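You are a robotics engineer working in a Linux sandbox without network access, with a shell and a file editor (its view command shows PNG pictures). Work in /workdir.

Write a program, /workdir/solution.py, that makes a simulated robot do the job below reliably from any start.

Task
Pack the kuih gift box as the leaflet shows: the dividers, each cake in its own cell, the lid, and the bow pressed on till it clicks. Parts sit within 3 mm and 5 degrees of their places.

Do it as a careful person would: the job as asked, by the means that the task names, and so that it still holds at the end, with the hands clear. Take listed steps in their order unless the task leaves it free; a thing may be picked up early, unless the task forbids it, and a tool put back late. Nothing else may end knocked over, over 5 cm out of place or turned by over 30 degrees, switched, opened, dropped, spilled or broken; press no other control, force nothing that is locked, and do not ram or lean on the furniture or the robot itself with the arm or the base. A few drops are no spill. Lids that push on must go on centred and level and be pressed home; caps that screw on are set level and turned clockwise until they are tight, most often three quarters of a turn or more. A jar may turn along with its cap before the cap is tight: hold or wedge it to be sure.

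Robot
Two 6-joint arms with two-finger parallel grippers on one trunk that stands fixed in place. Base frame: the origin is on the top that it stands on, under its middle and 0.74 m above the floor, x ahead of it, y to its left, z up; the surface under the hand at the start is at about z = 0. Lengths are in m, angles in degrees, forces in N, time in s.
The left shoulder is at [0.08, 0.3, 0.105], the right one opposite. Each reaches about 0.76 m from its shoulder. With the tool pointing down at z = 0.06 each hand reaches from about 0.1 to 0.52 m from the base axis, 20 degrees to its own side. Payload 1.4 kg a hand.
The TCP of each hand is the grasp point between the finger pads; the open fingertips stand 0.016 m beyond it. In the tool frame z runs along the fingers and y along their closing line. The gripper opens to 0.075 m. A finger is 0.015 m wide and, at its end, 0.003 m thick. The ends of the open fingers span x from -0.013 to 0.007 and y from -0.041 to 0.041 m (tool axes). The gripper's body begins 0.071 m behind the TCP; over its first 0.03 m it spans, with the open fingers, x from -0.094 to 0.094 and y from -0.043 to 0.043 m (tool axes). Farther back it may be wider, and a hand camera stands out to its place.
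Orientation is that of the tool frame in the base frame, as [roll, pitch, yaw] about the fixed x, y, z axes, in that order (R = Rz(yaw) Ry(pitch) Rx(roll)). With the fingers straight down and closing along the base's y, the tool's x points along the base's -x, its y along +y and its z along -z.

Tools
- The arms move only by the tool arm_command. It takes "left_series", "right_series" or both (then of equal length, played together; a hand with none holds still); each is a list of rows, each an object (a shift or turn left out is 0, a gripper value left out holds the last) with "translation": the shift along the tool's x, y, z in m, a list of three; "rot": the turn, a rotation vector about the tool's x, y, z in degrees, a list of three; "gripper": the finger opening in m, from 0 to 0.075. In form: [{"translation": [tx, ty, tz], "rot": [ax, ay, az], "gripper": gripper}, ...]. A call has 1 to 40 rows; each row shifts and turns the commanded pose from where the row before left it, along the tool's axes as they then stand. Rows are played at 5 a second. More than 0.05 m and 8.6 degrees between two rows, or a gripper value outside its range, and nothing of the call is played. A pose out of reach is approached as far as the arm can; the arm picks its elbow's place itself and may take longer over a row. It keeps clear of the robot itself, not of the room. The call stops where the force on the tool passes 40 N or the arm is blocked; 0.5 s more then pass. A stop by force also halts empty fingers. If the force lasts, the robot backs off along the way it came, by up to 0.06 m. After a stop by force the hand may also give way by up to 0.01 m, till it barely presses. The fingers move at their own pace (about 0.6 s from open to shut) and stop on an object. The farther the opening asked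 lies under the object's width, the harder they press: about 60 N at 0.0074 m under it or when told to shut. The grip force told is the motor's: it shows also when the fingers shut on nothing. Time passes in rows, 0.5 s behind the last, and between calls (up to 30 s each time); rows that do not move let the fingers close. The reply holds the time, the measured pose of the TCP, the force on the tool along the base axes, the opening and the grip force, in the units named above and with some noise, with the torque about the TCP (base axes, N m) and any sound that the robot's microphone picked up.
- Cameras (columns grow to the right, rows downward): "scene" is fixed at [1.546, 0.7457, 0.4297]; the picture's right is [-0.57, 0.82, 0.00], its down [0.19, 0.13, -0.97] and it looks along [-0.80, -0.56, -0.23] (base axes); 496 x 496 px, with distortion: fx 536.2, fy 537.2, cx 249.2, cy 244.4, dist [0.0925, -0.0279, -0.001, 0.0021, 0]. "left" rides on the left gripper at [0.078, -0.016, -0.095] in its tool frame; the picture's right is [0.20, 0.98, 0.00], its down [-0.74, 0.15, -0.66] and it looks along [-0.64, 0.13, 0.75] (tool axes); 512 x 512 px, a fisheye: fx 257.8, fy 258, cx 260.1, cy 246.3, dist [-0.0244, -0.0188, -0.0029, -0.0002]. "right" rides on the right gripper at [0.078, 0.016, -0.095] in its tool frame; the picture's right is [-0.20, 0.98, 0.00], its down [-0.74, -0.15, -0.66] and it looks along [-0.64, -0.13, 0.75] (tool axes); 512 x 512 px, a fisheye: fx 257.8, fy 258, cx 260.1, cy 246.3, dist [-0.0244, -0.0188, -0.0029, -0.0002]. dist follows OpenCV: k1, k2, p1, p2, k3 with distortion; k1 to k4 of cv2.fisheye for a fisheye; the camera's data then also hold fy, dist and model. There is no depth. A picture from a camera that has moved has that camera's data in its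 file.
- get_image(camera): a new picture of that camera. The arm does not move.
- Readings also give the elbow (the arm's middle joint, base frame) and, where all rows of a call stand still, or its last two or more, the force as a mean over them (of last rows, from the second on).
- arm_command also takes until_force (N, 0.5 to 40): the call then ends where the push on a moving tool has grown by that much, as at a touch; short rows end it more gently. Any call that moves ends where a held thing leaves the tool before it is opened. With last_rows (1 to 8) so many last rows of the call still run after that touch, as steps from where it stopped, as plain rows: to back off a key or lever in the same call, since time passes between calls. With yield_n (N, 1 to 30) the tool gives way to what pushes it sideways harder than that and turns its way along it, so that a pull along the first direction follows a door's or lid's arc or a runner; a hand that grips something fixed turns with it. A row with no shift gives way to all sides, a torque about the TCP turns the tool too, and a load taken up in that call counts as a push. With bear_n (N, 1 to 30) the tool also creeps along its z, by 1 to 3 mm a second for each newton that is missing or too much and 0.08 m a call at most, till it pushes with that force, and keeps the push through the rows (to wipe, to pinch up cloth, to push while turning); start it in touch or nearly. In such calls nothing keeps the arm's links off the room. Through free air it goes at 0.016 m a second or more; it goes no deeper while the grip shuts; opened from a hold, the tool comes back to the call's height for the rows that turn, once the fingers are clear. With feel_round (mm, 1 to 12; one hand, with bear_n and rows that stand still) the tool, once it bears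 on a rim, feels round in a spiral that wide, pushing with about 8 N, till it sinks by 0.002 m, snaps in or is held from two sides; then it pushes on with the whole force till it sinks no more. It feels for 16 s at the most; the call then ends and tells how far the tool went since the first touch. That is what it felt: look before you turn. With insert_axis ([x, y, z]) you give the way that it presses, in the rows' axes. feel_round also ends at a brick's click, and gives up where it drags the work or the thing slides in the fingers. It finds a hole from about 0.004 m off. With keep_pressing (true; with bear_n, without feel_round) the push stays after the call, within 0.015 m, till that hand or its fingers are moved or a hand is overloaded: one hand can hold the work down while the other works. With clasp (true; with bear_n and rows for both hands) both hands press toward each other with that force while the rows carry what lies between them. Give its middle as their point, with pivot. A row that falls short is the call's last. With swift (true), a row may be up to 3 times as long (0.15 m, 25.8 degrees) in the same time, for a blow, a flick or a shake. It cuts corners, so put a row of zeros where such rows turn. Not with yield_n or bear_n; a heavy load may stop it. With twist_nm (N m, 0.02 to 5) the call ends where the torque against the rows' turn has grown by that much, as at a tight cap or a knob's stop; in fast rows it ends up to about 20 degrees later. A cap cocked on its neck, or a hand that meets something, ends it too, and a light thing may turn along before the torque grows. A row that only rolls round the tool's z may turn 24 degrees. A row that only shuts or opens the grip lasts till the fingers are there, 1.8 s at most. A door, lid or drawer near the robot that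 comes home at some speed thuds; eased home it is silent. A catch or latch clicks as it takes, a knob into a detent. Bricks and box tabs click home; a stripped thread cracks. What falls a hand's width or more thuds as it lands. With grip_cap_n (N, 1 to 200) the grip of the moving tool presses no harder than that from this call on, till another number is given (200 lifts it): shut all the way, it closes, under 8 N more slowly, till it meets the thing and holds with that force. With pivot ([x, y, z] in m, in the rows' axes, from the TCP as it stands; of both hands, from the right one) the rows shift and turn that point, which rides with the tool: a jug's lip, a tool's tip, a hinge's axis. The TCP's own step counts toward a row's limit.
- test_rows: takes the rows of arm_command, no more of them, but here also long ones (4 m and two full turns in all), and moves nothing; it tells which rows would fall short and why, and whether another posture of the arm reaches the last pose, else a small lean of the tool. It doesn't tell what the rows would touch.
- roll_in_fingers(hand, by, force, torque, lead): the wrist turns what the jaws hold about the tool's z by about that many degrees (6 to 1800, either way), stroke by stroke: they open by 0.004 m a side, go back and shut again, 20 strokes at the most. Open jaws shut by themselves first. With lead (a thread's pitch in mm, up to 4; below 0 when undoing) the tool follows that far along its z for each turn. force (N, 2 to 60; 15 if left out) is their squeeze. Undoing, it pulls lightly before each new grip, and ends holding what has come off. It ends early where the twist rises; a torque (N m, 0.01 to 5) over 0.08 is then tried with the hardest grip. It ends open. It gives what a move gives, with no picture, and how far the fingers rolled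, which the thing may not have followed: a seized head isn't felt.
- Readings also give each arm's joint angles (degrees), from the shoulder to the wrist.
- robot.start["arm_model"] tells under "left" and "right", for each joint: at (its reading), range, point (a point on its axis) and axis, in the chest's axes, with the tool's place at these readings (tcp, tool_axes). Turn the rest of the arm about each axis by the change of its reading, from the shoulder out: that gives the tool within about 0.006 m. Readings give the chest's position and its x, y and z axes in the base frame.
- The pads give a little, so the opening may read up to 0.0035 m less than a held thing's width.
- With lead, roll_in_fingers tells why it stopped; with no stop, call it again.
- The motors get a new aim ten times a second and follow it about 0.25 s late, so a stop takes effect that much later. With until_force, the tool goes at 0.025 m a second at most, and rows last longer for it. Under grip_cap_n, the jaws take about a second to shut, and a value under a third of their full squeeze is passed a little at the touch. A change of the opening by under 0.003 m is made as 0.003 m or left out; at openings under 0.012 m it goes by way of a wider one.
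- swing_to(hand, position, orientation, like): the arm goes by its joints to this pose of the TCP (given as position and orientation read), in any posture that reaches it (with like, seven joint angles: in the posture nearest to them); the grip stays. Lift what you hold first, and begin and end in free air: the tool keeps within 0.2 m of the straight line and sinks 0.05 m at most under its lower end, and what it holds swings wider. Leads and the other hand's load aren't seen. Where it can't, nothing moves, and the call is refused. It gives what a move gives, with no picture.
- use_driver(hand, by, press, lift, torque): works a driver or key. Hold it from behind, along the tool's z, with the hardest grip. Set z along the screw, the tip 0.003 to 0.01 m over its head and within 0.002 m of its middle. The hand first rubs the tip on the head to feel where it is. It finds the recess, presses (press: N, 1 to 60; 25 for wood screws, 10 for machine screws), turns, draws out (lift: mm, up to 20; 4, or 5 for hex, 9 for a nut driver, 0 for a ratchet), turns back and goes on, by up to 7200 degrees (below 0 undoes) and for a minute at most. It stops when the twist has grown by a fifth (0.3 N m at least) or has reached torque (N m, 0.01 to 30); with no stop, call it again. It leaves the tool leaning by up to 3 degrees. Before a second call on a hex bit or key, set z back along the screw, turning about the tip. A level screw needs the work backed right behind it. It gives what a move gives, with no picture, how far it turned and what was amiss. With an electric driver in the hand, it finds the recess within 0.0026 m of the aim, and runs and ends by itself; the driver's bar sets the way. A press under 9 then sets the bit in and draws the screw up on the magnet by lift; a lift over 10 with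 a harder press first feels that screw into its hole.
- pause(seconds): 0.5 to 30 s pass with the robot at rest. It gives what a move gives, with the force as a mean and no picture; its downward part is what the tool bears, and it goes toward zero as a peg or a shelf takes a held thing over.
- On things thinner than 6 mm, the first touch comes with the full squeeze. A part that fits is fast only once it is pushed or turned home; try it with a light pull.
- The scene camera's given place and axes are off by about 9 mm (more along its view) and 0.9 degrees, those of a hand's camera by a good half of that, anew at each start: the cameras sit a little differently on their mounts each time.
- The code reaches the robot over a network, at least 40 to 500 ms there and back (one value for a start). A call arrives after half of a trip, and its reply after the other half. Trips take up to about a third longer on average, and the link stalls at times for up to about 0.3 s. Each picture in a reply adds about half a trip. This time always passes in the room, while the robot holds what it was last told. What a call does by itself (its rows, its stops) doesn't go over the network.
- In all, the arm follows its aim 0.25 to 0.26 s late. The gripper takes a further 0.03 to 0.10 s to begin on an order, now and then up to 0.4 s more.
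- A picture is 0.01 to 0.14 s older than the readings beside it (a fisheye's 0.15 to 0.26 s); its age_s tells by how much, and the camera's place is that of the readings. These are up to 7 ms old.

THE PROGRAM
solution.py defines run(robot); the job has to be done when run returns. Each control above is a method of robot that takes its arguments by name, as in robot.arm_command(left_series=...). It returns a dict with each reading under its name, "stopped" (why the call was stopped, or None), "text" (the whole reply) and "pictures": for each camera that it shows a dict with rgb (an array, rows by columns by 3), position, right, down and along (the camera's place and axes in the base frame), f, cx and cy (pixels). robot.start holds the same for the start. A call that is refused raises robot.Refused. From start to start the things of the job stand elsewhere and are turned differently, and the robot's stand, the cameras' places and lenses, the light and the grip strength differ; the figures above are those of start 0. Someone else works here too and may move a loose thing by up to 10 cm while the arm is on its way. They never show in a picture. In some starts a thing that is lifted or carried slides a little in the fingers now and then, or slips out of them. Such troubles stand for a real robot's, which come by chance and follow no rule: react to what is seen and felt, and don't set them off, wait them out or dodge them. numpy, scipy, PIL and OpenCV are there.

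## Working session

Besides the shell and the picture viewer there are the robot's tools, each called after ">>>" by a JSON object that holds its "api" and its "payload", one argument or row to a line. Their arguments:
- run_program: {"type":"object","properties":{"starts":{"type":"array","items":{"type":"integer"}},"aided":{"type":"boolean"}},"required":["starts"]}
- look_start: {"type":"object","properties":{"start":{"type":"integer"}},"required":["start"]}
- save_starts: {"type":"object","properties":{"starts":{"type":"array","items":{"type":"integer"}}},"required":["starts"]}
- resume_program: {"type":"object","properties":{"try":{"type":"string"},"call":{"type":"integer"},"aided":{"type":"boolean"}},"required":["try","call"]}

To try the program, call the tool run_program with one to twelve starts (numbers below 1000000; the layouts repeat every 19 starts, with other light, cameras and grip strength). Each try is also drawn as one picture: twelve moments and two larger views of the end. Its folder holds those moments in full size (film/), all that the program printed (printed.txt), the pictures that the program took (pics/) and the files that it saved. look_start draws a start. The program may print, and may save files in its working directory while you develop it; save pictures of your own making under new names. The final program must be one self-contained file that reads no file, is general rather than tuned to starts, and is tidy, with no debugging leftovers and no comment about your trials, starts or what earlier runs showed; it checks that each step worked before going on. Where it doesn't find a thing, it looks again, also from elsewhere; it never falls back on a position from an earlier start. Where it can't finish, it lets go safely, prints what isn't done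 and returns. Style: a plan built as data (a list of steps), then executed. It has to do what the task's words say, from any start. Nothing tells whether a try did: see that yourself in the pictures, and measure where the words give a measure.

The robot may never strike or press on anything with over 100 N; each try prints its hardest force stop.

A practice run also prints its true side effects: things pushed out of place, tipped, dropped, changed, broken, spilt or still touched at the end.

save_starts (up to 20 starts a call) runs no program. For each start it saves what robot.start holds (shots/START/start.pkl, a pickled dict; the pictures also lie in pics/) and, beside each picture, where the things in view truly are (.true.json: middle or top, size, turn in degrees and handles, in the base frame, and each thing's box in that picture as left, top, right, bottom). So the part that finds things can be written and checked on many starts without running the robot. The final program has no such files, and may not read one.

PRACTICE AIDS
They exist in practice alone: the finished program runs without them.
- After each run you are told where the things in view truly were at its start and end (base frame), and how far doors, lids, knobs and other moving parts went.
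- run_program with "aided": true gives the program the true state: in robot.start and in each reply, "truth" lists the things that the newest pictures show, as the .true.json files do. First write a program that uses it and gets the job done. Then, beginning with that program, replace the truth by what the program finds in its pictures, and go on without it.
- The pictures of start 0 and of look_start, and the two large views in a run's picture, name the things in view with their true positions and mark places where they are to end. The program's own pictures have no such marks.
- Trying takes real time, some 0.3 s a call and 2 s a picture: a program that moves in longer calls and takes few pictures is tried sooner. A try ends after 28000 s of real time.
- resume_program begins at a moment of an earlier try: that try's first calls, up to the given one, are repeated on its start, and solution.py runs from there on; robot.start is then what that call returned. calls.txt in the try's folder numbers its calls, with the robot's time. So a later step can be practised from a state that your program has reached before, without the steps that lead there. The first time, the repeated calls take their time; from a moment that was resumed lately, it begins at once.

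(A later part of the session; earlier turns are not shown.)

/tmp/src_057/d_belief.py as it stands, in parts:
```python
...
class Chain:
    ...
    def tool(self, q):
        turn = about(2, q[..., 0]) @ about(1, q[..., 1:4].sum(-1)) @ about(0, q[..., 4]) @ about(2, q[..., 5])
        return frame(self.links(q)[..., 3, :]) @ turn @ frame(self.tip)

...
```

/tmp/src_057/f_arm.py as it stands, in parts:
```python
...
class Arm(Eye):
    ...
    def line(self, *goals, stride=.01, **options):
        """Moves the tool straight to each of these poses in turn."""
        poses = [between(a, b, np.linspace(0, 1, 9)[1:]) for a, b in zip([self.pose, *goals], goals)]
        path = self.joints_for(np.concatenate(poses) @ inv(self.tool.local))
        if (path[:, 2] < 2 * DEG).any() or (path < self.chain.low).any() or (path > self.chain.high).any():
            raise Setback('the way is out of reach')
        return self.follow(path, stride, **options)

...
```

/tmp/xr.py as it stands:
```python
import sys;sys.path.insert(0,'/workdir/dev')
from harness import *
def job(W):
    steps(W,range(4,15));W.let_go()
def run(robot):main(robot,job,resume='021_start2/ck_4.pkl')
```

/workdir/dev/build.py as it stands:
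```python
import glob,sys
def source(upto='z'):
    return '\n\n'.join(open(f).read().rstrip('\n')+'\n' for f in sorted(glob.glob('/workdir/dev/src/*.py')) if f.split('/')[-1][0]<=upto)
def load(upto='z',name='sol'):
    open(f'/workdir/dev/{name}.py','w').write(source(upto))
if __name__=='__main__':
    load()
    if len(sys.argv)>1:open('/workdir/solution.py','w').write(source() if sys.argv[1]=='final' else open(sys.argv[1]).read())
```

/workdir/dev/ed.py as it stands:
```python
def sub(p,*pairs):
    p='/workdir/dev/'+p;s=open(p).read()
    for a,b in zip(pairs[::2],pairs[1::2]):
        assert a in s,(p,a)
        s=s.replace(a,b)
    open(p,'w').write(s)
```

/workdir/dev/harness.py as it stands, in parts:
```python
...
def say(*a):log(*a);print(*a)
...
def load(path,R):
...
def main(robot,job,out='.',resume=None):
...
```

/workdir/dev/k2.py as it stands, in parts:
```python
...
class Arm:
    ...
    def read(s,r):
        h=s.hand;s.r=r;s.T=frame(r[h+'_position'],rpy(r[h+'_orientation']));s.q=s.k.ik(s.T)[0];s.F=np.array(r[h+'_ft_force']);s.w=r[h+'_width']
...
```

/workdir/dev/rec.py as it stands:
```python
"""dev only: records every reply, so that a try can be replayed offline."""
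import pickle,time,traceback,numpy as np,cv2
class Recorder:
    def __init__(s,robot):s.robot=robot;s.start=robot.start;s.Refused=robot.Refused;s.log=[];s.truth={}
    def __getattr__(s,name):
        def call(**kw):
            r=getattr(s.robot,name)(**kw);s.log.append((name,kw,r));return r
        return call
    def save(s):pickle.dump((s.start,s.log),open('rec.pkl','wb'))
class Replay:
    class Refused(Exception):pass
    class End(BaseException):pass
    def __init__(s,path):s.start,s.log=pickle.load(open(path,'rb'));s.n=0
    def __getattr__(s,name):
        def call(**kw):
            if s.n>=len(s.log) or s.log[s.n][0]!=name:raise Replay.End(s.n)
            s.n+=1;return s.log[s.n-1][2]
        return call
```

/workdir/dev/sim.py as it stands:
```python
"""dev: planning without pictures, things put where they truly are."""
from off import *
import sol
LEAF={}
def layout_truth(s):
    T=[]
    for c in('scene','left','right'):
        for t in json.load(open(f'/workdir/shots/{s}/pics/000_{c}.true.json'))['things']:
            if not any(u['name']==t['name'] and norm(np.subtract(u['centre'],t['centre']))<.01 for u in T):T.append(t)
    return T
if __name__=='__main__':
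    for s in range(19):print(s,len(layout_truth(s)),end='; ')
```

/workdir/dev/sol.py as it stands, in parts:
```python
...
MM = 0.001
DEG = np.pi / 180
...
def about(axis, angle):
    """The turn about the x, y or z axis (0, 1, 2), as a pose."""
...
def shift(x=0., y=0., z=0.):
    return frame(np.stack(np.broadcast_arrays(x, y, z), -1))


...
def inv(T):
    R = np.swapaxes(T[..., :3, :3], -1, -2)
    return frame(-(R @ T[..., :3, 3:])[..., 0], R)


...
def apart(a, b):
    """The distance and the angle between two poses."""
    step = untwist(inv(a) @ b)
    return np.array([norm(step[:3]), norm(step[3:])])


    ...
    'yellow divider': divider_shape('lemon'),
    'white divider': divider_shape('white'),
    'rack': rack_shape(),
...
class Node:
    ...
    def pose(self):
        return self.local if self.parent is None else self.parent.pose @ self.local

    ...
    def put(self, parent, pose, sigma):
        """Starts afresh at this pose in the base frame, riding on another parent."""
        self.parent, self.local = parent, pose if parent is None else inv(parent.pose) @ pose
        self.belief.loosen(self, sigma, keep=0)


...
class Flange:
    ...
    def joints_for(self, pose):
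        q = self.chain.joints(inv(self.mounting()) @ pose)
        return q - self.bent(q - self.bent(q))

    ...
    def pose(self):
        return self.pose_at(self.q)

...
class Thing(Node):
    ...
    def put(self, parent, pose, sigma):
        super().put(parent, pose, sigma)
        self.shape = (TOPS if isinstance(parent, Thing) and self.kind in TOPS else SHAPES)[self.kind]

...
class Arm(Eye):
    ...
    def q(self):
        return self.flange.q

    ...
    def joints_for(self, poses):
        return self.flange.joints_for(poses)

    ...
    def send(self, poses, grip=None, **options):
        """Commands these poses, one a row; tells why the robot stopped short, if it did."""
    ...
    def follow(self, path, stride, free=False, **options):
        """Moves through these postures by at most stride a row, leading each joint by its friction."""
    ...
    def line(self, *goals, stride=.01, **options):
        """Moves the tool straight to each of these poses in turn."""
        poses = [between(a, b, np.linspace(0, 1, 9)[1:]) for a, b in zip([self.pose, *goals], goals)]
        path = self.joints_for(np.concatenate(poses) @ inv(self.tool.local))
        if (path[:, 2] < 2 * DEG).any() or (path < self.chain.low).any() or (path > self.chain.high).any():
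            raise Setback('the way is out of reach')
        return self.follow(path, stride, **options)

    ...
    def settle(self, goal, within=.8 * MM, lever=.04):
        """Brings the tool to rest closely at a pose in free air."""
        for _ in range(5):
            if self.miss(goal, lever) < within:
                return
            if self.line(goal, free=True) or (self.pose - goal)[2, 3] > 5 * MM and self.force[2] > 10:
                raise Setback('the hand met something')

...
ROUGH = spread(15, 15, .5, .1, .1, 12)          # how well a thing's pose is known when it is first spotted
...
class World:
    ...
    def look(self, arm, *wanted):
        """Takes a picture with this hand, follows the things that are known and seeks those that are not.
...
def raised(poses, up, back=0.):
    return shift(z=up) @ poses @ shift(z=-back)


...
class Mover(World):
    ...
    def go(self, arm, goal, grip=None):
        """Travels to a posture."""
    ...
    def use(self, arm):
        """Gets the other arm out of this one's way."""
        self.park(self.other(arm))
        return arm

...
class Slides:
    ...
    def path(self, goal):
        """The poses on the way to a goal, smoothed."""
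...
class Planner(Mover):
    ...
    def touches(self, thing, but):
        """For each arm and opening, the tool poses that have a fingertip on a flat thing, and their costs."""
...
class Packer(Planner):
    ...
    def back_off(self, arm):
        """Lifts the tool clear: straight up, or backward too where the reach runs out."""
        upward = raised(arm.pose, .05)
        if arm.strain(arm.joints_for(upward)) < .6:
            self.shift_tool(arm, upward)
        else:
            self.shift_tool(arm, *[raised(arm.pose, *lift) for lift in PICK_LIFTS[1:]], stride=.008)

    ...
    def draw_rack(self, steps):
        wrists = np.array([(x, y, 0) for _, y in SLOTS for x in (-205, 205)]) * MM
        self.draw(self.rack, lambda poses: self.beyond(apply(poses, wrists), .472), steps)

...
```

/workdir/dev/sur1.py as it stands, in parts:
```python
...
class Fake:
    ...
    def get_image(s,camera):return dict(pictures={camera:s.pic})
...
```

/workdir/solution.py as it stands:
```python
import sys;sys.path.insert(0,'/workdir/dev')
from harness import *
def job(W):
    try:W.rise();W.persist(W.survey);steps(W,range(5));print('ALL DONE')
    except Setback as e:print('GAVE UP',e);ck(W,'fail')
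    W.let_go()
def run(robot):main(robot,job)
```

View /workdir/dev/v.png

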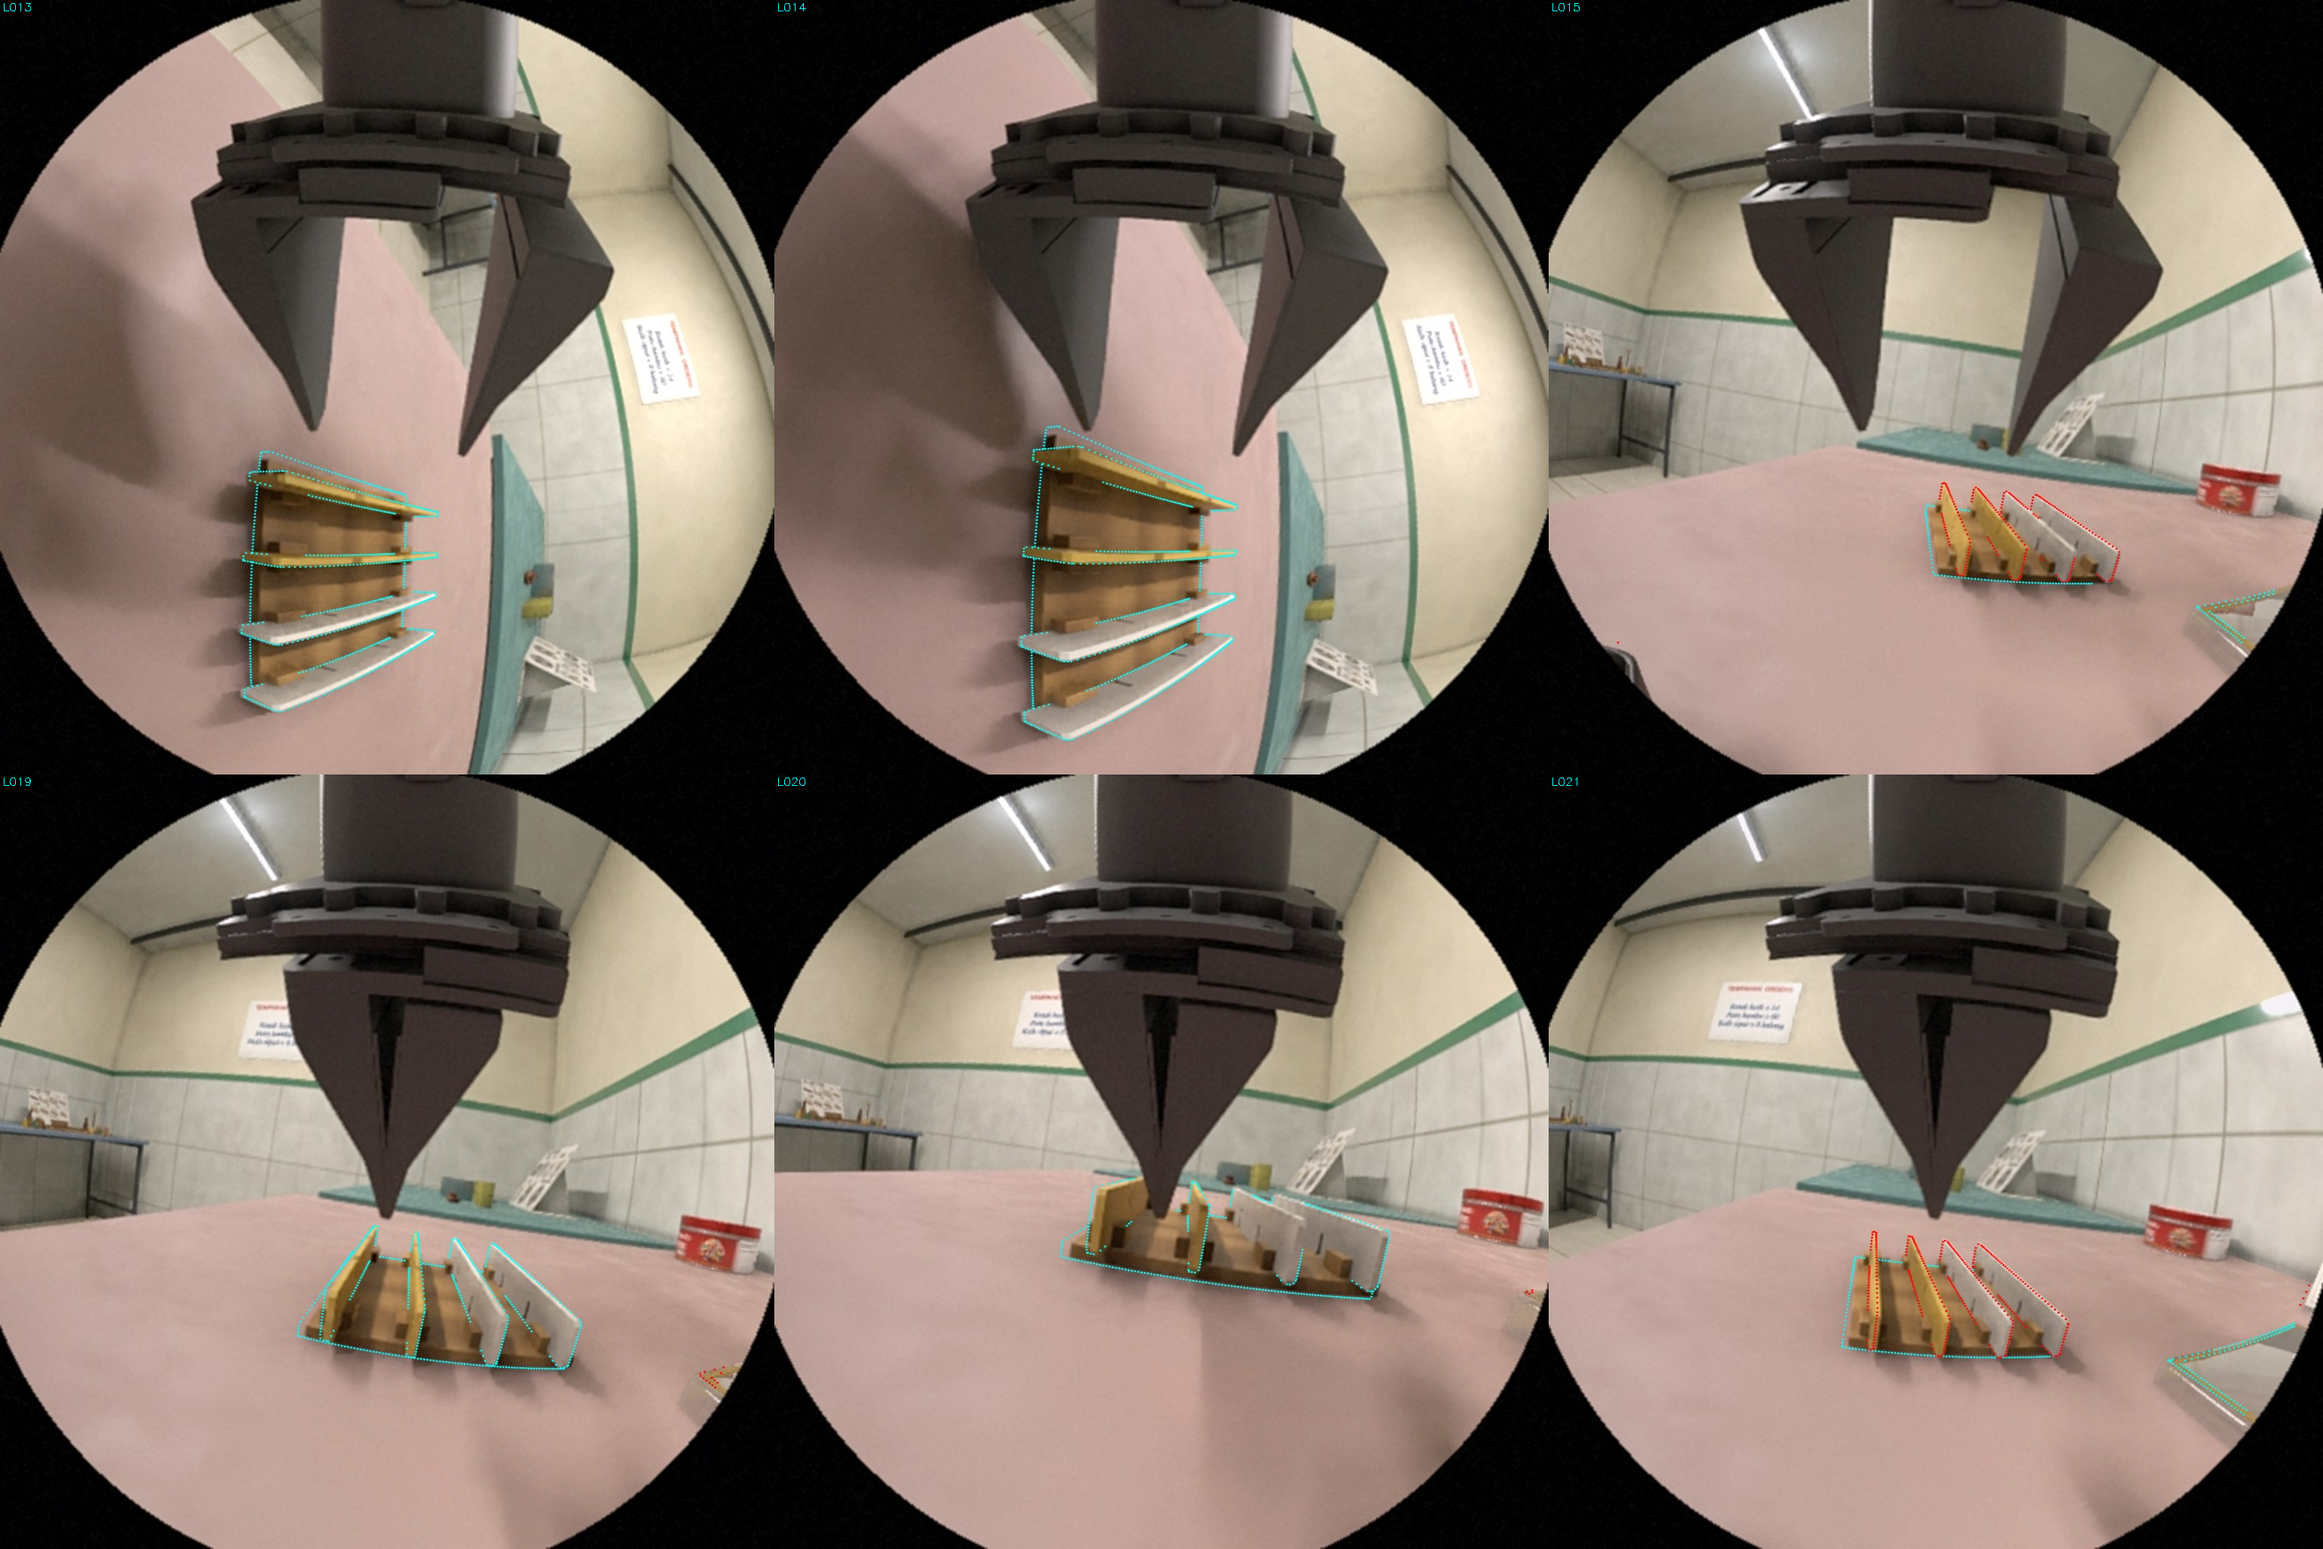

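```bash
cd /workdir/dev; cat xr.py; grep "CK 0" ../runs/058_start0/log.txt; grep -n "def \|^[A-Z_]* =" src/c_seeing.py | head -50; cat > xh2.py <<'E'
import sys;sys.path.insert(0,'/workdir/dev')
from harness import *
def truth(a,W):
    a.robot.get_image(camera=a.side);a.send(a.aim[None]);T=[t for t in a.reply['truth'] if 'white div' in t['name']]
    return np.mean([t['centre'][:2] for t in T],0)*1e3
def job(W):
    a=W.use(W.arms[0]);R=W.rack
    for roll,depth,sg in [(0,20,-1),(0,20,1),(0,35,-1),(0,35,1),(1,20,-1),(1,20,1),(1,35,-1),(1,35,1),(1,6,-1),(0,6,1)]:
        ch=[t for t in W.touches(R,()) if t[0] is a and (t[1]>0)==roll]
        _,op,P,C=min(ch,key=lambda t:t[3].min());g=inv(R.pose)@P[C.argmin()]
        W.go(a,a.joints_for(raised(R.pose@g,.028,.028)),grip=op);W.look(a,R);a.line(raised(R.pose@g,.012,.003));W.look(a,R)
        t0=truth(a,W);s=R.pose@g;a.settle(raised(s,.006),MM);a.line(raised(s,-depth*MM),stride=.004);p0=a.pose;F0=a.force
        mv=shift(sg*.03);a.line(mv@raised(s,-depth*MM),stride=.005);p1=a.pose;F1=a.force
        W.back_off(a);t1=truth(a,W);R.put(None,shift(*(t1-t0)*MM)@R.pose,ROUGH/4);W.look(a,R)
        say(roll,depth,sg,'at',g[:2,3]*1e3,'touch',(p0-s)[:3,3]*1e3,'moved',(p1-p0)[:3,3]*1e3,'rack',t1-t0,'Fz %.0f %.0f'%(F0[2],F1[2]))
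def run(robot):main(robot,job,resume='058_start0/ck_0.pkl')
E
python3 build.py xh2.py
```

```text
import sys;sys.path.insert(0,'/workdir/dev')
from harness import *
def job(W):
    try:steps(W,range(K0,K1));print('ALL DONE')
    except Setback as e:print('GAVE UP',e);ck(W,'fail')
    W.let_go()
def run(robot):main(robot,job,resume='RUN/ck_K0.pkl')
CK 0 22
3:PALETTE = np.array(list(COLOUR.values()), float)
4:LUMA = np.array([.3, .59, .11])
5:SCATTER = .3 ** 2 * PALETTE[:, :, None] * PALETTE[:, None] + 9 ** 2 * np.eye(3)
8:def contrasts():
21:HUES = dict(blue=(90, 165, .25), pink=(10, 65, .33), red=(-40, 10, .5), yellow=(-102, -45, .27),
28:    def __init__(self, picture, pose, balance):
38:    def table_colour(self, rgb, pose, known):
47:    def project(self, points):
53:    def rays(self, pixels):
61:    def sample(image, pixels, how=cv2.INTER_LINEAR):
68:    def sees(self, pixels):
71:    def cover(self, shape, pose, margin=3):
84:    def soft(self):
88:    def tints(self):
102:    def spot(self, look, camera, free, places, count):
107:        def rate(poses, tint, wanted, points):
129:    def agreement(self, shape, pose, scene):
145:def first_hit(scene, rays):
157:    def __init__(self, view, shape, pose, scene):
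184:    def pixels(self, pose):
191:    def score(self, poses, width, most=70):
201:    def seek(self, pose, reach):
224:def summit(curves, places, most, liking):
239:    def __init__(self, view, shape, guess, doubt, scene):
265:    def search(self, outline, guess, doubt):
```

>>> {"api": "resume_program", "payload": {
  "try": "058_start0",
  "call": 22,
  "aided": true
}}

```text
start 0: the program ran to its end; ended at 70 s after 25 calls; force stops 0; side effects: kuih rest is still touched; picture: runs/059_start0/film.png
truly, at the start (base frame, m): gift box middle [0.498, -0.01, 0.019], turned 57.0 degrees; yellow divider middle [0.761, 0.117, 0.017], turned 171.0 degrees; yellow divider middle [0.756, 0.085, 0.017], turned 171.0 degrees; white divider middle [0.751, 0.054, 0.017], turned 171.0 degrees; white divider middle [0.747, 0.022, 0.017], turned 171.0 degrees; yellow tapioca cake middle [0.202, 0.043, 0.018], turned 179.0 degrees; pink layer cake middle [0.263, 0.113, 0.018], turned -174.0 degrees; blue rice cake middle [0.136, 0.038, 0.018], turned -178.0 degrees; green rice cake middle [0.268, 0.048, 0.018], turned -171.0 degrees; red bean cake middle [0.131, 0.104, 0.017], turned -175.0 degrees; green rice cake middle [0.272, -0.018, 0.018], turned -179.0 degrees; blue rice cake middle [0.141, -0.028, 0.018], turned -172.0 degrees; pink layer cake middle [0.197, 0.109, 0.018], turned -176.0 degrees; yellow tapioca cake middle [0.207, -0.023, 0.018], turned -180.0 degrees; clear lid middle [0.78, -0.131, 0.016], turned -177.0 degrees; ribbon bow middle [0.137, -0.168, 0.018], turned -165.0 degrees
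truly, at the end (base frame, m): gift box middle [0.498, -0.01, 0.019], turned 57.0 degrees; yellow divider middle [0.761, 0.117, 0.017], turned 171.0 degrees; yellow divider middle [0.756, 0.085, 0.017], turned 171.0 degrees; white divider middle [0.751, 0.054, 0.017], turned 171.0 degrees; white divider middle [0.747, 0.022, 0.017], turned 171.0 degrees; yellow tapioca cake middle [0.202, 0.043, 0.018], turned 179.0 degrees; pink layer cake middle [0.263, 0.113, 0.018], turned -174.0 degrees; blue rice cake middle [0.136, 0.038, 0.018], turned -178.0 degrees; green rice cake middle [0.268, 0.048, 0.018], turned -171.0 degrees; red bean cake middle [0.131, 0.104, 0.017], turned -175.0 degrees; green rice cake middle [0.272, -0.018, 0.018], turned -179.0 degrees; blue rice cake middle [0.141, -0.028, 0.018], turned -172.0 degrees; pink layer cake middle [0.197, 0.109, 0.018], turned -176.0 degrees; yellow tapioca cake middle [0.207, -0.023, 0.018], turned -180.0 degrees; clear lid middle [0.78, -0.131, 0.016], turned -177.0 degrees; divider rest middle [0.754, 0.069, 0.007], turned 171.0 degrees
0 20 -1 at [ 75.4 -32.9] touch [10.4 -3.5 -1.2] moved [-27.7   2.6  -4.9] rack [0. 0.] Fz 2 1
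Traceback (most recent call last):
  File "/workdir/dev/harness.py", line 66, in main
    try:job(W)
        ~~~^^^
  File "solution.py", line 13, in job
    mv=shift(sg*.03);a.line(mv@raised(s,-depth*MM),stride=.005);p1=a.pose;F1=a.force
                     ~~~~~~^^^^^^^^^^^^^^^^^^^^^^^^^^^^^^^^^^^^
  File "/workdir/dev/sol.py", line 1021, in line
    raise Setback('the way is out of reach')
sol.Setback: the way is out of reach

real 29s cpu 5s looks 14 calls 47
```

```bash
cd /workdir/dev; cat > xh2.py <<'E'
import sys;sys.path.insert(0,'/workdir/dev')
from harness import *
def truth(a,W):
    a.robot.get_image(camera=a.side);a.send(a.aim[None]);T=[t for t in a.reply['truth'] if 'white div' in t['name']]
    return np.mean([t['centre'][:2] for t in T],0)*1e3
def job(W):
    a=W.use(W.arms[0]);R=W.rack
    for roll,depth,sg in [(1,10,-1),(1,20,-1),(1,20,1),(1,35,-1),(1,35,1),(1,6,-1),(0,35,-1),(0,35,1),(0,10,1),(0,10,-1)]:
      try:
        ch=[t for t in W.touches(R,()) if t[0] is a and (t[1]>0)==roll]
        _,op,P,C=min(ch,key=lambda t:t[3].min());g=inv(R.pose)@P[C.argmin()]
        W.go(a,a.joints_for(raised(R.pose@g,.028,.028)),grip=op);W.look(a,R);a.line(raised(R.pose@g,.012,.003));W.look(a,R)
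        t0=truth(a,W);s=R.pose@g;a.settle(raised(s,.006),MM);Fa=a.force;a.line(raised(s,-depth*MM),stride=.004);p0=a.pose;F0=a.force
        mv=shift(sg*.02);a.line(mv@raised(s,-depth*MM),stride=.004);p1=a.pose;F1=a.force
        W.back_off(a);t1=truth(a,W);R.put(None,shift(*(t1-t0)*MM)@R.pose,ROUGH/4);W.look(a,R)
        say(roll,depth,sg,'at',g[:2,3]*1e3,'touch',(p0-s)[:3,3]*1e3,'%.1f'%(apart(p0,s)[1]/DEG),'moved',(p1-p0)[:3,3]*1e3,'rack',t1-t0,'F',Fa.round(),F0.round(),F1.round())
      except Setback as e:say(roll,depth,sg,e);W.back_off(a)
def run(robot):main(robot,job,resume='058_start0/ck_0.pkl')
E
python3 build.py xh2.py
```

```text
(no output)
```

>>> {"api": "resume_program", "payload": {
  "try": "058_start0",
  "call": 22,
  "aided": true
}}

```text
start 0: the program ran to its end; ended at 144 s after 86 calls; force stops 0; side effects: none; picture: runs/060_start0/film.png
truly, at the start (base frame, m): gift box middle [0.498, -0.01, 0.019], turned 57.0 degrees; yellow divider middle [0.761, 0.117, 0.017], turned 171.0 degrees; yellow divider middle [0.756, 0.085, 0.017], turned 171.0 degrees; white divider middle [0.751, 0.054, 0.017], turned 171.0 degrees; white divider middle [0.747, 0.022, 0.017], turned 171.0 degrees; yellow tapioca cake middle [0.202, 0.043, 0.018], turned 179.0 degrees; pink layer cake middle [0.263, 0.113, 0.018], turned -174.0 degrees; blue rice cake middle [0.136, 0.038, 0.018], turned -178.0 degrees; green rice cake middle [0.268, 0.048, 0.018], turned -171.0 degrees; red bean cake middle [0.131, 0.104, 0.017], turned -175.0 degrees; green rice cake middle [0.272, -0.018, 0.018], turned -179.0 degrees; blue rice cake middle [0.141, -0.028, 0.018], turned -172.0 degrees; pink layer cake middle [0.197, 0.109, 0.018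], turned -176.0 degrees; yellow tapioca cake middle [0.207, -0.023, 0.018], turned -180.0 degrees; clear lid middle [0.78, -0.131, 0.016], turned -177.0 degrees; ribbon bow middle [0.137, -0.168, 0.018], turned -165.0 degrees
truly, at the end (base frame, m): gift box middle [0.498, -0.01, 0.019], turned 57.0 degrees; yellow divider middle [0.774, 0.107, 0.017], turned 170.0 degrees; yellow divider middle [0.769, 0.076, 0.017], turned 170.0 degrees; white divider middle [0.764, 0.044, 0.017], turned 170.0 degrees; white divider middle [0.758, 0.013, 0.017], turned 170.0 degrees; pink layer cake middle [0.263, 0.113, 0.018], turned -174.0 degrees; red bean cake middle [0.131, 0.104, 0.017], turned -175.0 degrees; blue rice cake middle [0.141, -0.028, 0.018], turned -172.0 degrees; pink layer cake middle [0.197, 0.109, 0.018], turned -176.0 degrees; yellow tapioca cake middle [0.207, -0.023, 0.018], turned -180.0 degrees; clear lid middle [0.78, -0.131, 0.016], turned -177.0 degrees; ribbon bow middle [0.137, -0.168, 0.018], turned -165.0 degrees; divider rest middle [0.766, 0.06, 0.007], turned 170.0 degrees; gift box leaflet middle [0.401, -0.375, 0.133], turned -172.0 degrees
1 10 -1 at [ 71.1 -65.2] touch [ 2.1 -0.3 -0.5] 1.1 moved [-18.7   0.6  -4.7] rack [-1.  0.] F [-6.  0.  2.] [-4.  0.  3.] [ 3.  0. -0.]
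1 20 -1 at [ 71.1 -65.2] touch [ 3.4 -0.8 -0.8] 2.8 moved [-17.    0.7   0.7] rack [-5.  5.] F [ 4.  0. -1.] [-3.  2.  4.] [4. 1. 1.]
1 20 1 at [ 68.2 -63.3] touch [ 4.2 -0.6 -0.4] 2.6 moved [19.1 -0.9  0.6] rack [11.5 -7.5] F [-6. -0.  1.] [-0. -0.  3.] [7. 0. 2.]
1 35 -1 at [ 71.1 -65.2] touch [ 7.  -2.3 -1.6] 4.6 moved [-16.6   1.1   0.4] rack [-5.   2.5] F [ 4.  0. -0.] [-4.  1.  4.] [3. 0. 2.]
1 35 1 at [ 70.8 -65.3] touch [ 8.1 -2.1 -1.6] 4.9 moved [17.7 -1.3 -0.4] rack [ 13.5 -10.5] F [-5.  0.  1.] [-4.  0.  5.] [-6. -1.  4.]
1 6 -1 at [ 69.2 -63.4] touch [1.2 0.1 0.3] 0.6 moved [-19.5   1.5  -5.5] rack [-2.  1.] F [-6.  0.  1.] [-2.  0.  1.] [-6.  0.  1.]
Traceback (most recent call last):
  File "/workdir/dev/harness.py", line 66, in main
    try:job(W)
        ~~~^^^
  File "solution.py", line 11, in job
    _,op,P,C=min(ch,key=lambda t:t[3].min());g=inv(R.pose)@P[C.argmin()]
             ~~~^^^^^^^^^^^^^^^^^^^^^^^^^^^^
ValueError: min() iterable argument is empty

real 112s cpu 15s looks 27 calls 108
```

```bash
cd /workdir/dev; sed -n '/^class Chain/,/^class Flange/p' src/d_belief.py | head -75; cat > xh2.py <<'E'
import sys;sys.path.insert(0,'/workdir/dev')
from harness import *
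KP=np.array([70,70,64,10,10,10])
def truth(a,W):
    a.robot.get_image(camera=a.side);a.send(a.aim[None]);T=[t for t in a.reply['truth'] if 'white div' in t['name']]
    return np.r_[np.mean([t['centre'][:2] for t in T],0)*1e3,T[0]['yaw']]
def lean(a,q,F):
    J=(a.chain.tool(q[...,None,:]+1e-4*np.eye(6))-a.chain.tool(q[...,None,:]))[...,:3,3]/1e-4
    return J@F/KP
def job(W):
    a=W.use(W.arms[0]);R=W.rack
    for roll,N,sg,op in [(1,6,-1,.05),(0,6,-1,0),(0,12,1,0),(0,12,-1,0),(1,12,1,.05),(1,12,-1,.05),(0,12,1,.01),(0,6,-1,.01),(0,18,-1,0)]:
      try:
        ch=[t for t in W.touches(R,()) if t[0] is a and (t[1]>0)==roll]
        _,_,P,C=min(ch,key=lambda t:t[3].min());g=inv(R.pose)@P[C.argmin()]
        W.go(a,a.joints_for(raised(R.pose@g,.028,.028)),grip=op);W.look(a,R);a.line(raised(R.pose@g,.012,.003));W.look(a,R)
        t0=truth(a,W);s=R.pose@g;a.settle(raised(s,.005),MM)
        P=shift(np.linspace(0,sg*.024,5))@s;q=a.joints_for(P@inv(a.tool.local))
        r=a.follow(np.r_[q[:1],q+lean(a,q,np.array([0,0,-N]))],.007);p1=a.pose;F1=a.force
        a.follow(a.joints_for(raised(P[-1:],.005)),.01)
        W.back_off(a);t1=truth(a,W);R.put(None,shift(*(t1-t0)[:2]*MM)@R.pose@about(2,(t1-t0)[2]*DEG),ROUGH/4);W.look(a,R)
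        say(roll,N,sg,op,r,'at',g[:2,3]*1e3,'moved',(p1-s)[:3,3]*1e3,'%.1f'%(apart(p1,s)[1]/DEG),'rack',t1-t0,'F',F1.round())
      except Exception as e:say(roll,N,sg,repr(e));W.back_off(a)
def run(robot):main(robot,job,resume='058_start0/ck_0.pkl')
E
python3 build.py xh2.py
```

```text
class Chain:
    """An arm's nominal kinematics, in closed form and for stacks of poses.

    Joints: heading, shoulder (from upright), elbow (from straight), wrist pitch, wrist yaw, roll.
    """

    def __init__(self, model, chest):
        joints = [0, 1, 3, 4, 5, 6]
        points, axes = np.array(model['point'])[joints] + chest, np.array(model['axis'])[joints]
        tool = frame(np.array(model['tcp']) + chest, np.array(model['tool_axes']).T)
        wrist = points[5] + axes[5] * ((points[4] - points[5]) @ axes[5])
        self.base = points[0] * [1, 1, 0]
        self.shoulder = np.array([norm((points[1] - points[0])[:2]), points[1, 2]])
        self.lengths = norm(np.diff([*points[1:4], wrist], axis=0))
        self.tip = (tool[:3, 3] - wrist) @ tool[:3, :3]
        sense = np.sign([axes[0, 2], 1, 1, 1, axes[4] @ tool[:3, 0], axes[5] @ tool[:3, 2]])
        travel = (np.array(model['range']).T - model['at'])[:, joints] * DEG
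        self.low, self.high = np.sort(self.joints(tool) + sense * travel, axis=0)

    def joints(self, tool):
        """The joint angles for a tool pose; the elbow is straight (0) where it is out of reach."""
        wrist = tool[..., :3, 3] - tool[..., :3, :3] @ self.tip - self.base
        heading = np.arctan2(wrist[..., 1], wrist[..., 0])
        M = about(2, -heading) @ tool
        pitch = np.arctan2(M[..., 0, 2], M[..., 2, 2]) % (2 * np.pi)
        upper, fore, last = self.lengths
        r = norm(wrist[..., :2]) - self.shoulder[0] - last * np.sin(pitch)
        z = wrist[..., 2] - self.shoulder[1] - last * np.cos(pitch)
        elbow = np.arccos(np.clip((r * r + z * z - upper ** 2 - fore ** 2) / (2 * upper * fore), -1, 1))
        lean = np.arctan2(r, z) - np.arctan2(fore * np.sin(elbow), upper + fore * np.cos(elbow))
        return np.stack([heading, lean, elbow, pitch - lean - elbow, -np.arcsin(np.clip(M[..., 1, 2], -1, 1)),
                         np.arctan2(M[..., 1, 0], M[..., 1, 1])], -1)

    def links(self, q):
        """The places of the shoulder, the elbow and the two wrist joints."""
        angles = np.cumsum(q[..., 1:4], -1)
        steps = self.lengths[:, None] * np.stack([np.sin(angles), np.cos(angles)], -1)
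        r, z = np.moveaxis(self.shoulder + np.tri(4, 3, -1) @ steps, -1, 0)
        return self.base + np.stack([r * np.cos(q[..., :1]), r * np.sin(q[..., :1]), z], -1)

    def tool(self, q):
        turn = about(2, q[..., 0]) @ about(1, q[..., 1:4].sum(-1)) @ about(0, q[..., 4]) @ about(2, q[..., 5])
        return frame(self.links(q)[..., 3, :]) @ turn @ frame(self.tip)

    def loads(self, q):
        """The weight's torque on each joint (N m), roughly."""
        links, heading = self.links(q), np.stack([np.cos(q[..., 0]), np.sin(q[..., 0])], -1)
        hand = apply(self.tool(q), [(-.03, 0, -.09)])
        r = (np.concatenate([links, hand], -2)[..., :2] * heading[..., None, :]).sum(-1)
        weights = np.array([0, 10, 7, 6, 7])
        return np.stack([(r[..., k + 1:] - r[..., k:k + 1]) @ weights[k + 1:] for k in range(3)], -1)


class Flange:
```

>>> {"api": "resume_program", "payload": {
  "try": "058_start0",
  "call": 22,
  "aided": true
}}

```text
start 0: the program ran to its end; ended at 98 s after 40 calls; force stops 0; side effects: kuih rest is still touched; picture: runs/061_start0/film.png
truly, at the start (base frame, m): gift box middle [0.498, -0.01, 0.019], turned 57.0 degrees; yellow divider middle [0.761, 0.117, 0.017], turned 171.0 degrees; yellow divider middle [0.756, 0.085, 0.017], turned 171.0 degrees; white divider middle [0.751, 0.054, 0.017], turned 171.0 degrees; white divider middle [0.747, 0.022, 0.017], turned 171.0 degrees; yellow tapioca cake middle [0.202, 0.043, 0.018], turned 179.0 degrees; pink layer cake middle [0.263, 0.113, 0.018], turned -174.0 degrees; blue rice cake middle [0.136, 0.038, 0.018], turned -178.0 degrees; green rice cake middle [0.268, 0.048, 0.018], turned -171.0 degrees; red bean cake middle [0.131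, 0.104, 0.017], turned -175.0 degrees; green rice cake middle [0.272, -0.018, 0.018], turned -179.0 degrees; blue rice cake middle [0.141, -0.028, 0.018], turned -172.0 degrees; pink layer cake middle [0.197, 0.109, 0.018], turned -176.0 degrees; yellow tapioca cake middle [0.207, -0.023, 0.018], turned -180.0 degrees; clear lid middle [0.78, -0.131, 0.016], turned -177.0 degrees; ribbon bow middle [0.137, -0.168, 0.018], turned -165.0 degrees
truly, at the end (base frame, m): gift box middle [0.498, -0.01, 0.019], turned 58.0 degrees; yellow divider middle [0.742, 0.124, 0.017], turned 176.0 degrees; yellow divider middle [0.74, 0.092, 0.017], turned 176.0 degrees; white divider middle [0.738, 0.06, 0.017], turned 176.0 degrees; white divider middle [0.736, 0.028, 0.017], turned 176.0 degrees; yellow tapioca cake middle [0.202, 0.043, 0.018], turned 179.0 degrees; pink layer cake middle [0.263, 0.113, 0.018], turned -174.0 degrees; blue rice cake middle [0.136, 0.038, 0.018], turned -178.0 degrees; green rice cake middle [0.268, 0.048, 0.018], turned -171.0 degrees; red bean cake middle [0.131, 0.104, 0.017], turned -175.0 degrees; green rice cake middle [0.272, -0.018, 0.018], turned -179.0 degrees; blue rice cake middle [0.141, -0.028, 0.018], turned -172.0 degrees; pink layer cake middle [0.197, 0.109, 0.018], turned -176.0 degrees; yellow tapioca cake middle [0.207, -0.023, 0.018], turned -180.0 degrees; clear lid middle [0.78, -0.131, 0.016], turned -177.0 degrees; divider rest middle [0.739, 0.076, 0.007], turned 176.0 degrees
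1 6 -1 0.05 None at [ 71.1 -65.2] moved [-19.    1.7  -1.8] 1.4 rack [-12.5   6.    5. ] F [ 5. -0.  4.]
0 6 -1 0 None at [ 75.4 -32.3] moved [-15.9   3.3  -7. ] 1.4 rack [0.5 0.  0. ] F [ 8. -2.  4.]
0 12 1 Setback('the way is out of reach')
le "/workdir/dev/sol.py", line 1760, in back_off
    self.shift_tool(arm, *[raised(arm.pose, *lift) for lift in PICK_LIFTS[1:]], stride=.008)
    ~~~~~~~~~~~~~~~^^^^^^^^^^^^^^^^^^^^^^^^^^^^^^^^^^^^^^^^^^^^^^^^^^^^^^^^^^^^^^^^^^^^^^^^^
  File "/workdir/dev/sol.py", line 1745, in shift_tool
    if arm.line(*goals, stride=stride):
       ~~~~~~~~^^^^^^^^^^^^^^^^^^^^^^^
  File "/workdir/dev/sol.py", line 1021, in line
    raise Setback('the way is out of reach')
sol.Setback: the way is out of reach

real 50s cpu 8s looks 17 calls 62
```

```bash
cd /workdir/dev; python3 - <<'E'
from ed import sub
sub('src/f_arm.py',"        if (path[:, 2] < 2 * DEG).any() or (path < self.chain.low).any() or (path > self.chain.high).any():\n",
"        if path[-1, 2] < 2 * DEG or (path[3:] < self.chain.low).any() or (path[3:] > self.chain.high).any():\n")
s=open('xh2.py').read()
s=s.replace("    a=W.use(W.arms[0]);R=W.rack\n","""    class Stop(Exception):pass
    def stop(h):raise Stop
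    W.stroke=stop
    try:W.draw_rack(PLAN[:4])
    except Stop:pass
    del W.stroke;ck(W,'b');a=W.use(W.arms[0]);R=W.rack
""")
s=s.replace("[(1,6,-1,.05),(0,6,-1,0),(0,12,1,0),(0,12,-1,0),(1,12,1,.05),(1,12,-1,.05),(0,12,1,.01),(0,6,-1,.01),(0,18,-1,0)]","[(1,10,(-40,35),.05),(1,10,(-40,0),.05),(0,12,(-20,0),0),(0,12,(20,0),0),(0,18,(-20,0),.01),(0,6,(20,0),.01),(1,10,(30,-25),.05),(1,5,(-30,25),.05),(1,15,(-30,0),.05)]")
s=s.replace("P=shift(np.linspace(0,sg*.024,5))@s","P=shift(*np.linspace((0,0),sg,5).T*MM)@s").replace("058_start0","058_start9")
open('xh2.py','w').write(s)
E
python3 build.py xh2.py; grep "CK 0" ../runs/058_start9/log.txt
```

```text
CK 0 22
```

>>> {"api": "resume_program", "payload": {
  "try": "058_start9",
  "call": 22,
  "aided": true
}}

```text
start 9: the program ran to its end; ended at 275 s after 158 calls; force stops 0; side effects: none; picture: runs/062_start9/film.png
truly, at the start (base frame, m): gift box middle [0.559, 0.216, 0.019], turned 70.0 degrees; yellow divider middle [0.794, 0.191, 0.017], turned -176.0 degrees; yellow divider middle [0.796, 0.16, 0.017], turned -176.0 degrees; white divider middle [0.798, 0.128, 0.017], turned -176.0 degrees; white divider middle [0.8, 0.096, 0.017], turned -176.0 degrees; yellow tapioca cake middle [0.256, 0.047, 0.018], turned 158.0 degrees; pink layer cake middle [0.338, 0.09, 0.018], turned 165.0 degrees; blue rice cake middle [0.193, 0.066, 0.018], turned 161.0 degrees; green rice cake middle [0.319, 0.027, 0.018], turned 168.0 degrees; red bean cake middle [0.212, 0.129, 0.017], turned 164.0 degrees; green rice cake middle [0.3, -0.036, 0.018], turned 160.0 degrees; blue rice cake middle [0.173, 0.003, 0.018], turned 167.0 degrees; pink layer cake middle [0.275, 0.11, 0.018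], turned 163.0 degrees; yellow tapioca cake middle [0.236, -0.016, 0.018], turned 159.0 degrees; clear lid middle [0.558, -0.036, 0.016], turned -88.0 degrees; ribbon bow middle [0.369, -0.192, 0.018], turned 148.0 degrees
truly, at the end (base frame, m): gift box middle [0.404, 0.269, 0.019], turned 39.0 degrees; yellow divider middle [0.776, 0.188, 0.017], turned -172.0 degrees; yellow divider middle [0.78, 0.157, 0.017], turned -172.0 degrees; white divider middle [0.785, 0.125, 0.017], turned -172.0 degrees; white divider middle [0.789, 0.094, 0.017], turned -172.0 degrees; yellow tapioca cake middle [0.256, 0.047, 0.018], turned 158.0 degrees; pink layer cake middle [0.338, 0.09, 0.018], turned 165.0 degrees; blue rice cake middle [0.193, 0.066, 0.018], turned 161.0 degrees; green rice cake middle [0.319, 0.027, 0.018], turned 168.0 degrees; red bean cake middle [0.212, 0.129, 0.017], turned 164.0 degrees; green rice cake middle [0.3, -0.036, 0.018], turned 160.0 degrees; blue rice cake middle [0.173, 0.003, 0.018], turned 167.0 degrees; pink layer cake middle [0.275, 0.11, 0.018], turned 163.0 degrees; yellow tapioca cake middle [0.236, -0.016, 0.018], turned 159.0 degrees; clear lid middle [0.558, -0.036, 0.016], turned -88.0 degrees; ribbon bow middle [0.369, -0.192, 0.018], turned 148.0 degrees
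1 10 (-40, 35) 0.05 stopped in row 30 (left hand): the arm was blocked (hand on something outside); the commanded pose is now the measured one at [ 71.4 -65.1] moved [-35.6  24.2   8.3] 3.3 rack [-38.  22.   0.] F [ 2. -1. -2.]
1 10 (-40, 0) 0.05 None at [ 68.2 -63.3] moved [-30.    6.5  -8.4] 4.2 rack [ 1.5 -2.   1. ] F [ 8. -2.  6.]
0 12 (-20, 0) 0 stopped in row 27 (left hand): the arm was blocked (hand on something outside); the commanded pose is now the measured one at [ 75.4 -32.6] moved [-8.6  2.8 -1.8] 2.5 rack [1. 0. 0.] F [2. 0. 0.]
0 12 (20, 0) 0 stopped in row 26 (left hand): the arm was blocked (hand on something outside); the commanded pose is now the measured one at [ 75.4 -32.6] moved [ 22.8  -2.3 -17.3] 0.5 rack [ 3. -1.  0.] F [12. -2.  2.]
0 18 (-20, 0) 0.01 stopped in row 35 (left hand): the arm was blocked (hand on something outside); the commanded pose is now the measured one at [ 75.4 -32.5] moved [1.4 0.6 1.2] 6.0 rack [ 3.5 -1.  -1. ] F [-2.  1. -1.]
0 6 (20, 0) 0.01 stopped in row 16 (left hand): the arm was blocked (hand on something outside); the commanded pose is now the measured one at [ 75.4 -32.5] moved [ -4.2   2.1 -50. ] 7.4 rack [23.5 -4.  -1. ] F [ 3. -1. -1.]
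1 10 (30, -25) 0.05 stopped in row 27 (left hand): the arm was blocked (hand on something outside); the commanded pose is now the measured one at [ 71.6 -65. ] moved [ 34.3 -12.4   6.6] 2.5 rack [ 15. -21.   3.] F [ 3.  1. -1.]
1 5 (-30, 25) 0.05 None at [ 71.1 -65.2] moved [-28.3  17.2  -7.2] 0.9 rack [0.5 0.  0. ] F [ 5. -2.  3.]
1 15 (-30, 0) 0.05 stopped in row 37 (left hand): the arm was blocked (hand on something outside); the commanded pose is now the measured one at [ 71.2 -65.2] moved [-24.8   2.4  -0. ] 4.0 rack [-22.    4.5   2. ] F [-2.  0.  0.]
real 220s cpu 27s looks 39 calls 180
```

```bash
cd /workdir/dev; cat xh.py; cat ../runs/054_start11/printed.txt | tail -20 | cut -c1-200; python3 - <<'E'
import pickle
L=pickle.load(open('../runs/062_start9/rec.pkl','rb'))
seen=set()
def walk(x):
    if isinstance(x,dict):
        for t in x.get('truth',[]) if 'truth' in x else []:
            if t['name'] not in seen:seen.add(t['name']);print({k:v for k,v in t.items() if k in('name','size')})
        for v in x.values():
            if isinstance(v,(dict,list,tuple)):walk(v)
    elif isinstance(x,(list,tuple)):
        for v in x:
            if isinstance(v,(dict,list,tuple)):walk(v)
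walk(L)
E
python3 lay4.py
```

```text
import sys;sys.path.insert(0,'/workdir/dev')
from harness import *
def side(tilt,roll,o):return leaning(tilt)@about(2,roll*np.pi/2)@shift(-3*MM,roll*(o/2+2.7*MM),-14*MM)
def tr(arm,*names):
    return ' '.join('%s %s %.0f'%(t['name'][:6],np.array(t['centre'])*1e3,t['yaw']) for t in arm.reply.get('truth',[]) if any(n in t['name'] for n in names))
def job(W):
    W.rise();W.survey();ck(W,0)
    for thing,arm in((W.things[7],W.arms[0]),(W.lid,W.arms[1])):
        c=thing.pose[:3,3];u=thing.pose[:3,0]
        if thing is W.lid:u=np.r_[(c-arm.chain.base)[:2],0];u/=norm(u)
        u=u*np.sign(u@(c-arm.chain.base))
        spot=c-u*(.066 if thing is not W.lid else .075)+[0,0,.022 if thing is not W.lid else .016]
        h=np.arctan2(*(spot-arm.chain.base)[1::-1]);o=.04;best=None
        for tilt in range(50,76,3):
          for roll in(1,-1):
            P=frame(spot)@about(2,h)@side(tilt,roll,o);q=arm.joints_for(P)
            st=arm.strain(q);rm=W.room(arm,q,o,(thing,))
            log(tilt,roll,st,rm)
            if rm>.002 and(best is None or st+.003/rm<best[0]):best=(st+.003/rm,P,tilt,roll)
        print(thing.kind,norm((spot-arm.chain.base)[:2]),best and best[::2])
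        if not best:continue
        P=best[1]
        W.go(W.use(arm),arm.joints_for(raised(P,.03,.02)),grip=o);W.look(arm,thing);print(tr(arm,'divider','lid'))
        arm.line(raised(P,.008),free=True);W.look(arm,thing)
        arm.line(raised(P,-.010),stride=.004);print('F',arm.force,(arm.pose-P)[:3,3]*1e3)
        arm.line(frame(-u*.045)@raised(P,-.010),stride=.006);print('F',arm.force,(arm.pose-P)[:3,3]*1e3)
        W.look(arm,thing)
        arm.line(raised(arm.pose,.035));W.look(arm,thing);arm.send(arm.aim[None]);print(tr(arm,'divider','lid'),'rack',W.rack.pose[:2,3]*1e3)
def run(robot):main(robot,job)
yellow divider 0.7000083639272116 (np.float64(0.2806745368851596), 71)
yellow [792.  99.  17.] 170 yellow [787.  67.  17.] 170 white  [782.  36.  17.] 170 white  [776.   4.  17.] 170 clear  [ 807. -170.   16.] -173
F [-1.5  0.9  0.5] [ 2.7 -0.6 -0. ]
F [ 3.  -1.2 -0.4] [-42.7   7.6 -11.2]
yellow [781. 101.  21.] 171 yellow [787.  67.  17.] 170 white  [782.  36.  17.] 170 white  [776.   4.  17.] 170 clear  [ 807. -170.   16.] -173 rack [788.1  50.6]
lid 0.687446271522573 (np.float64(0.2704499847080336), 62)
yellow [781. 101.  21.] 171 yellow [787.  67.  17.] 170 white  [782.  36.  17.] 170 white  [776.   4.  17.] 170 clear  [ 807. -170.   16.] -173
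F [-2.7  0.4  1.3] [3.4 0.6 0.3]
F [ 6.2  1.6 -0.2] [-38.8  -4.2   1.1]
yellow [781. 101.  21.] 171 yellow [787.  67.  17.] 170 white  [782.  36.  17.] 170 white  [776.   4.  17.] 170 clear  [ 770. -174.   16.] -174 rack [787.8  50.3]
real 73s cpu 9s looks 18 calls 47
{'name': 'gift box', 'size': [0.186, 0.186, 0.038]}
{'name': 'yellow divider', 'size': [0.179, 0.003, 0.022]}
{'name': 'white divider', 'size': [0.179, 0.003, 0.022]}
{'name': 'yellow tapioca cake', 'size': [0.032, 0.032, 0.028]}
{'name': 'pink layer cake', 'size': [0.032, 0.032, 0.028]}
{'name': 'blue rice cake', 'size': [0.032, 0.032, 0.028]}
{'name': 'green rice cake', 'size': [0.032, 0.032, 0.028]}
{'name': 'red bean cake', 'size': [0.035, 0.035, 0.026]}
{'name': 'clear lid', 'size': [0.194, 0.194, 0.032]}
{'name': 'ribbon bow', 'size': [0.046, 0.046, 0.036]}
0 l635/6 l640/9 l646/12 l654/15 lid 740
1 l299/40 l321/45 l344/48 l369/51 lid 567
2 r142/66 r171/70 r201/73 r233/75 lid 334
3 l646/-14 l640/-11 l633/-9 l630/-6 lid 719
4 l642/-4 l640/-2 l641/1 l642/4 lid 749
5 l609/8 l614/11 l620/14 r617/-41 lid 652
6 l567/9 l573/12 l580/15 l589/18 lid 764
7 l384/1 l385/5 l390/10 l397/15 lid 700
8 l406/3 l409/7 l415/12 l422/16 lid 519
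9 l655/14 l663/17 l673/19 l684/22 lid 564
10 l638/20 l650/23 l663/26 l677/28 lid 716
11 l670/6 l675/9 l681/11 l688/14 lid 758
12 l616/9 l622/12 l629/14 l638/17 lid 673
13 l640/-11 l635/-8 l631/-6 l628/-3 lid 705
14 l547/23 l560/27 l575/29 l591/32 lid 770
15 l669/-35 l651/-33 l635/-30 l618/-28 lid 677
16 r259/-88 l276/36 l259/30 l245/24 lid 302
17 l624/-24 l612/-21 l602/-18 l592/-15 lid 741
18 l357/24 l372/29 l388/33 l406/37 lid 691
```

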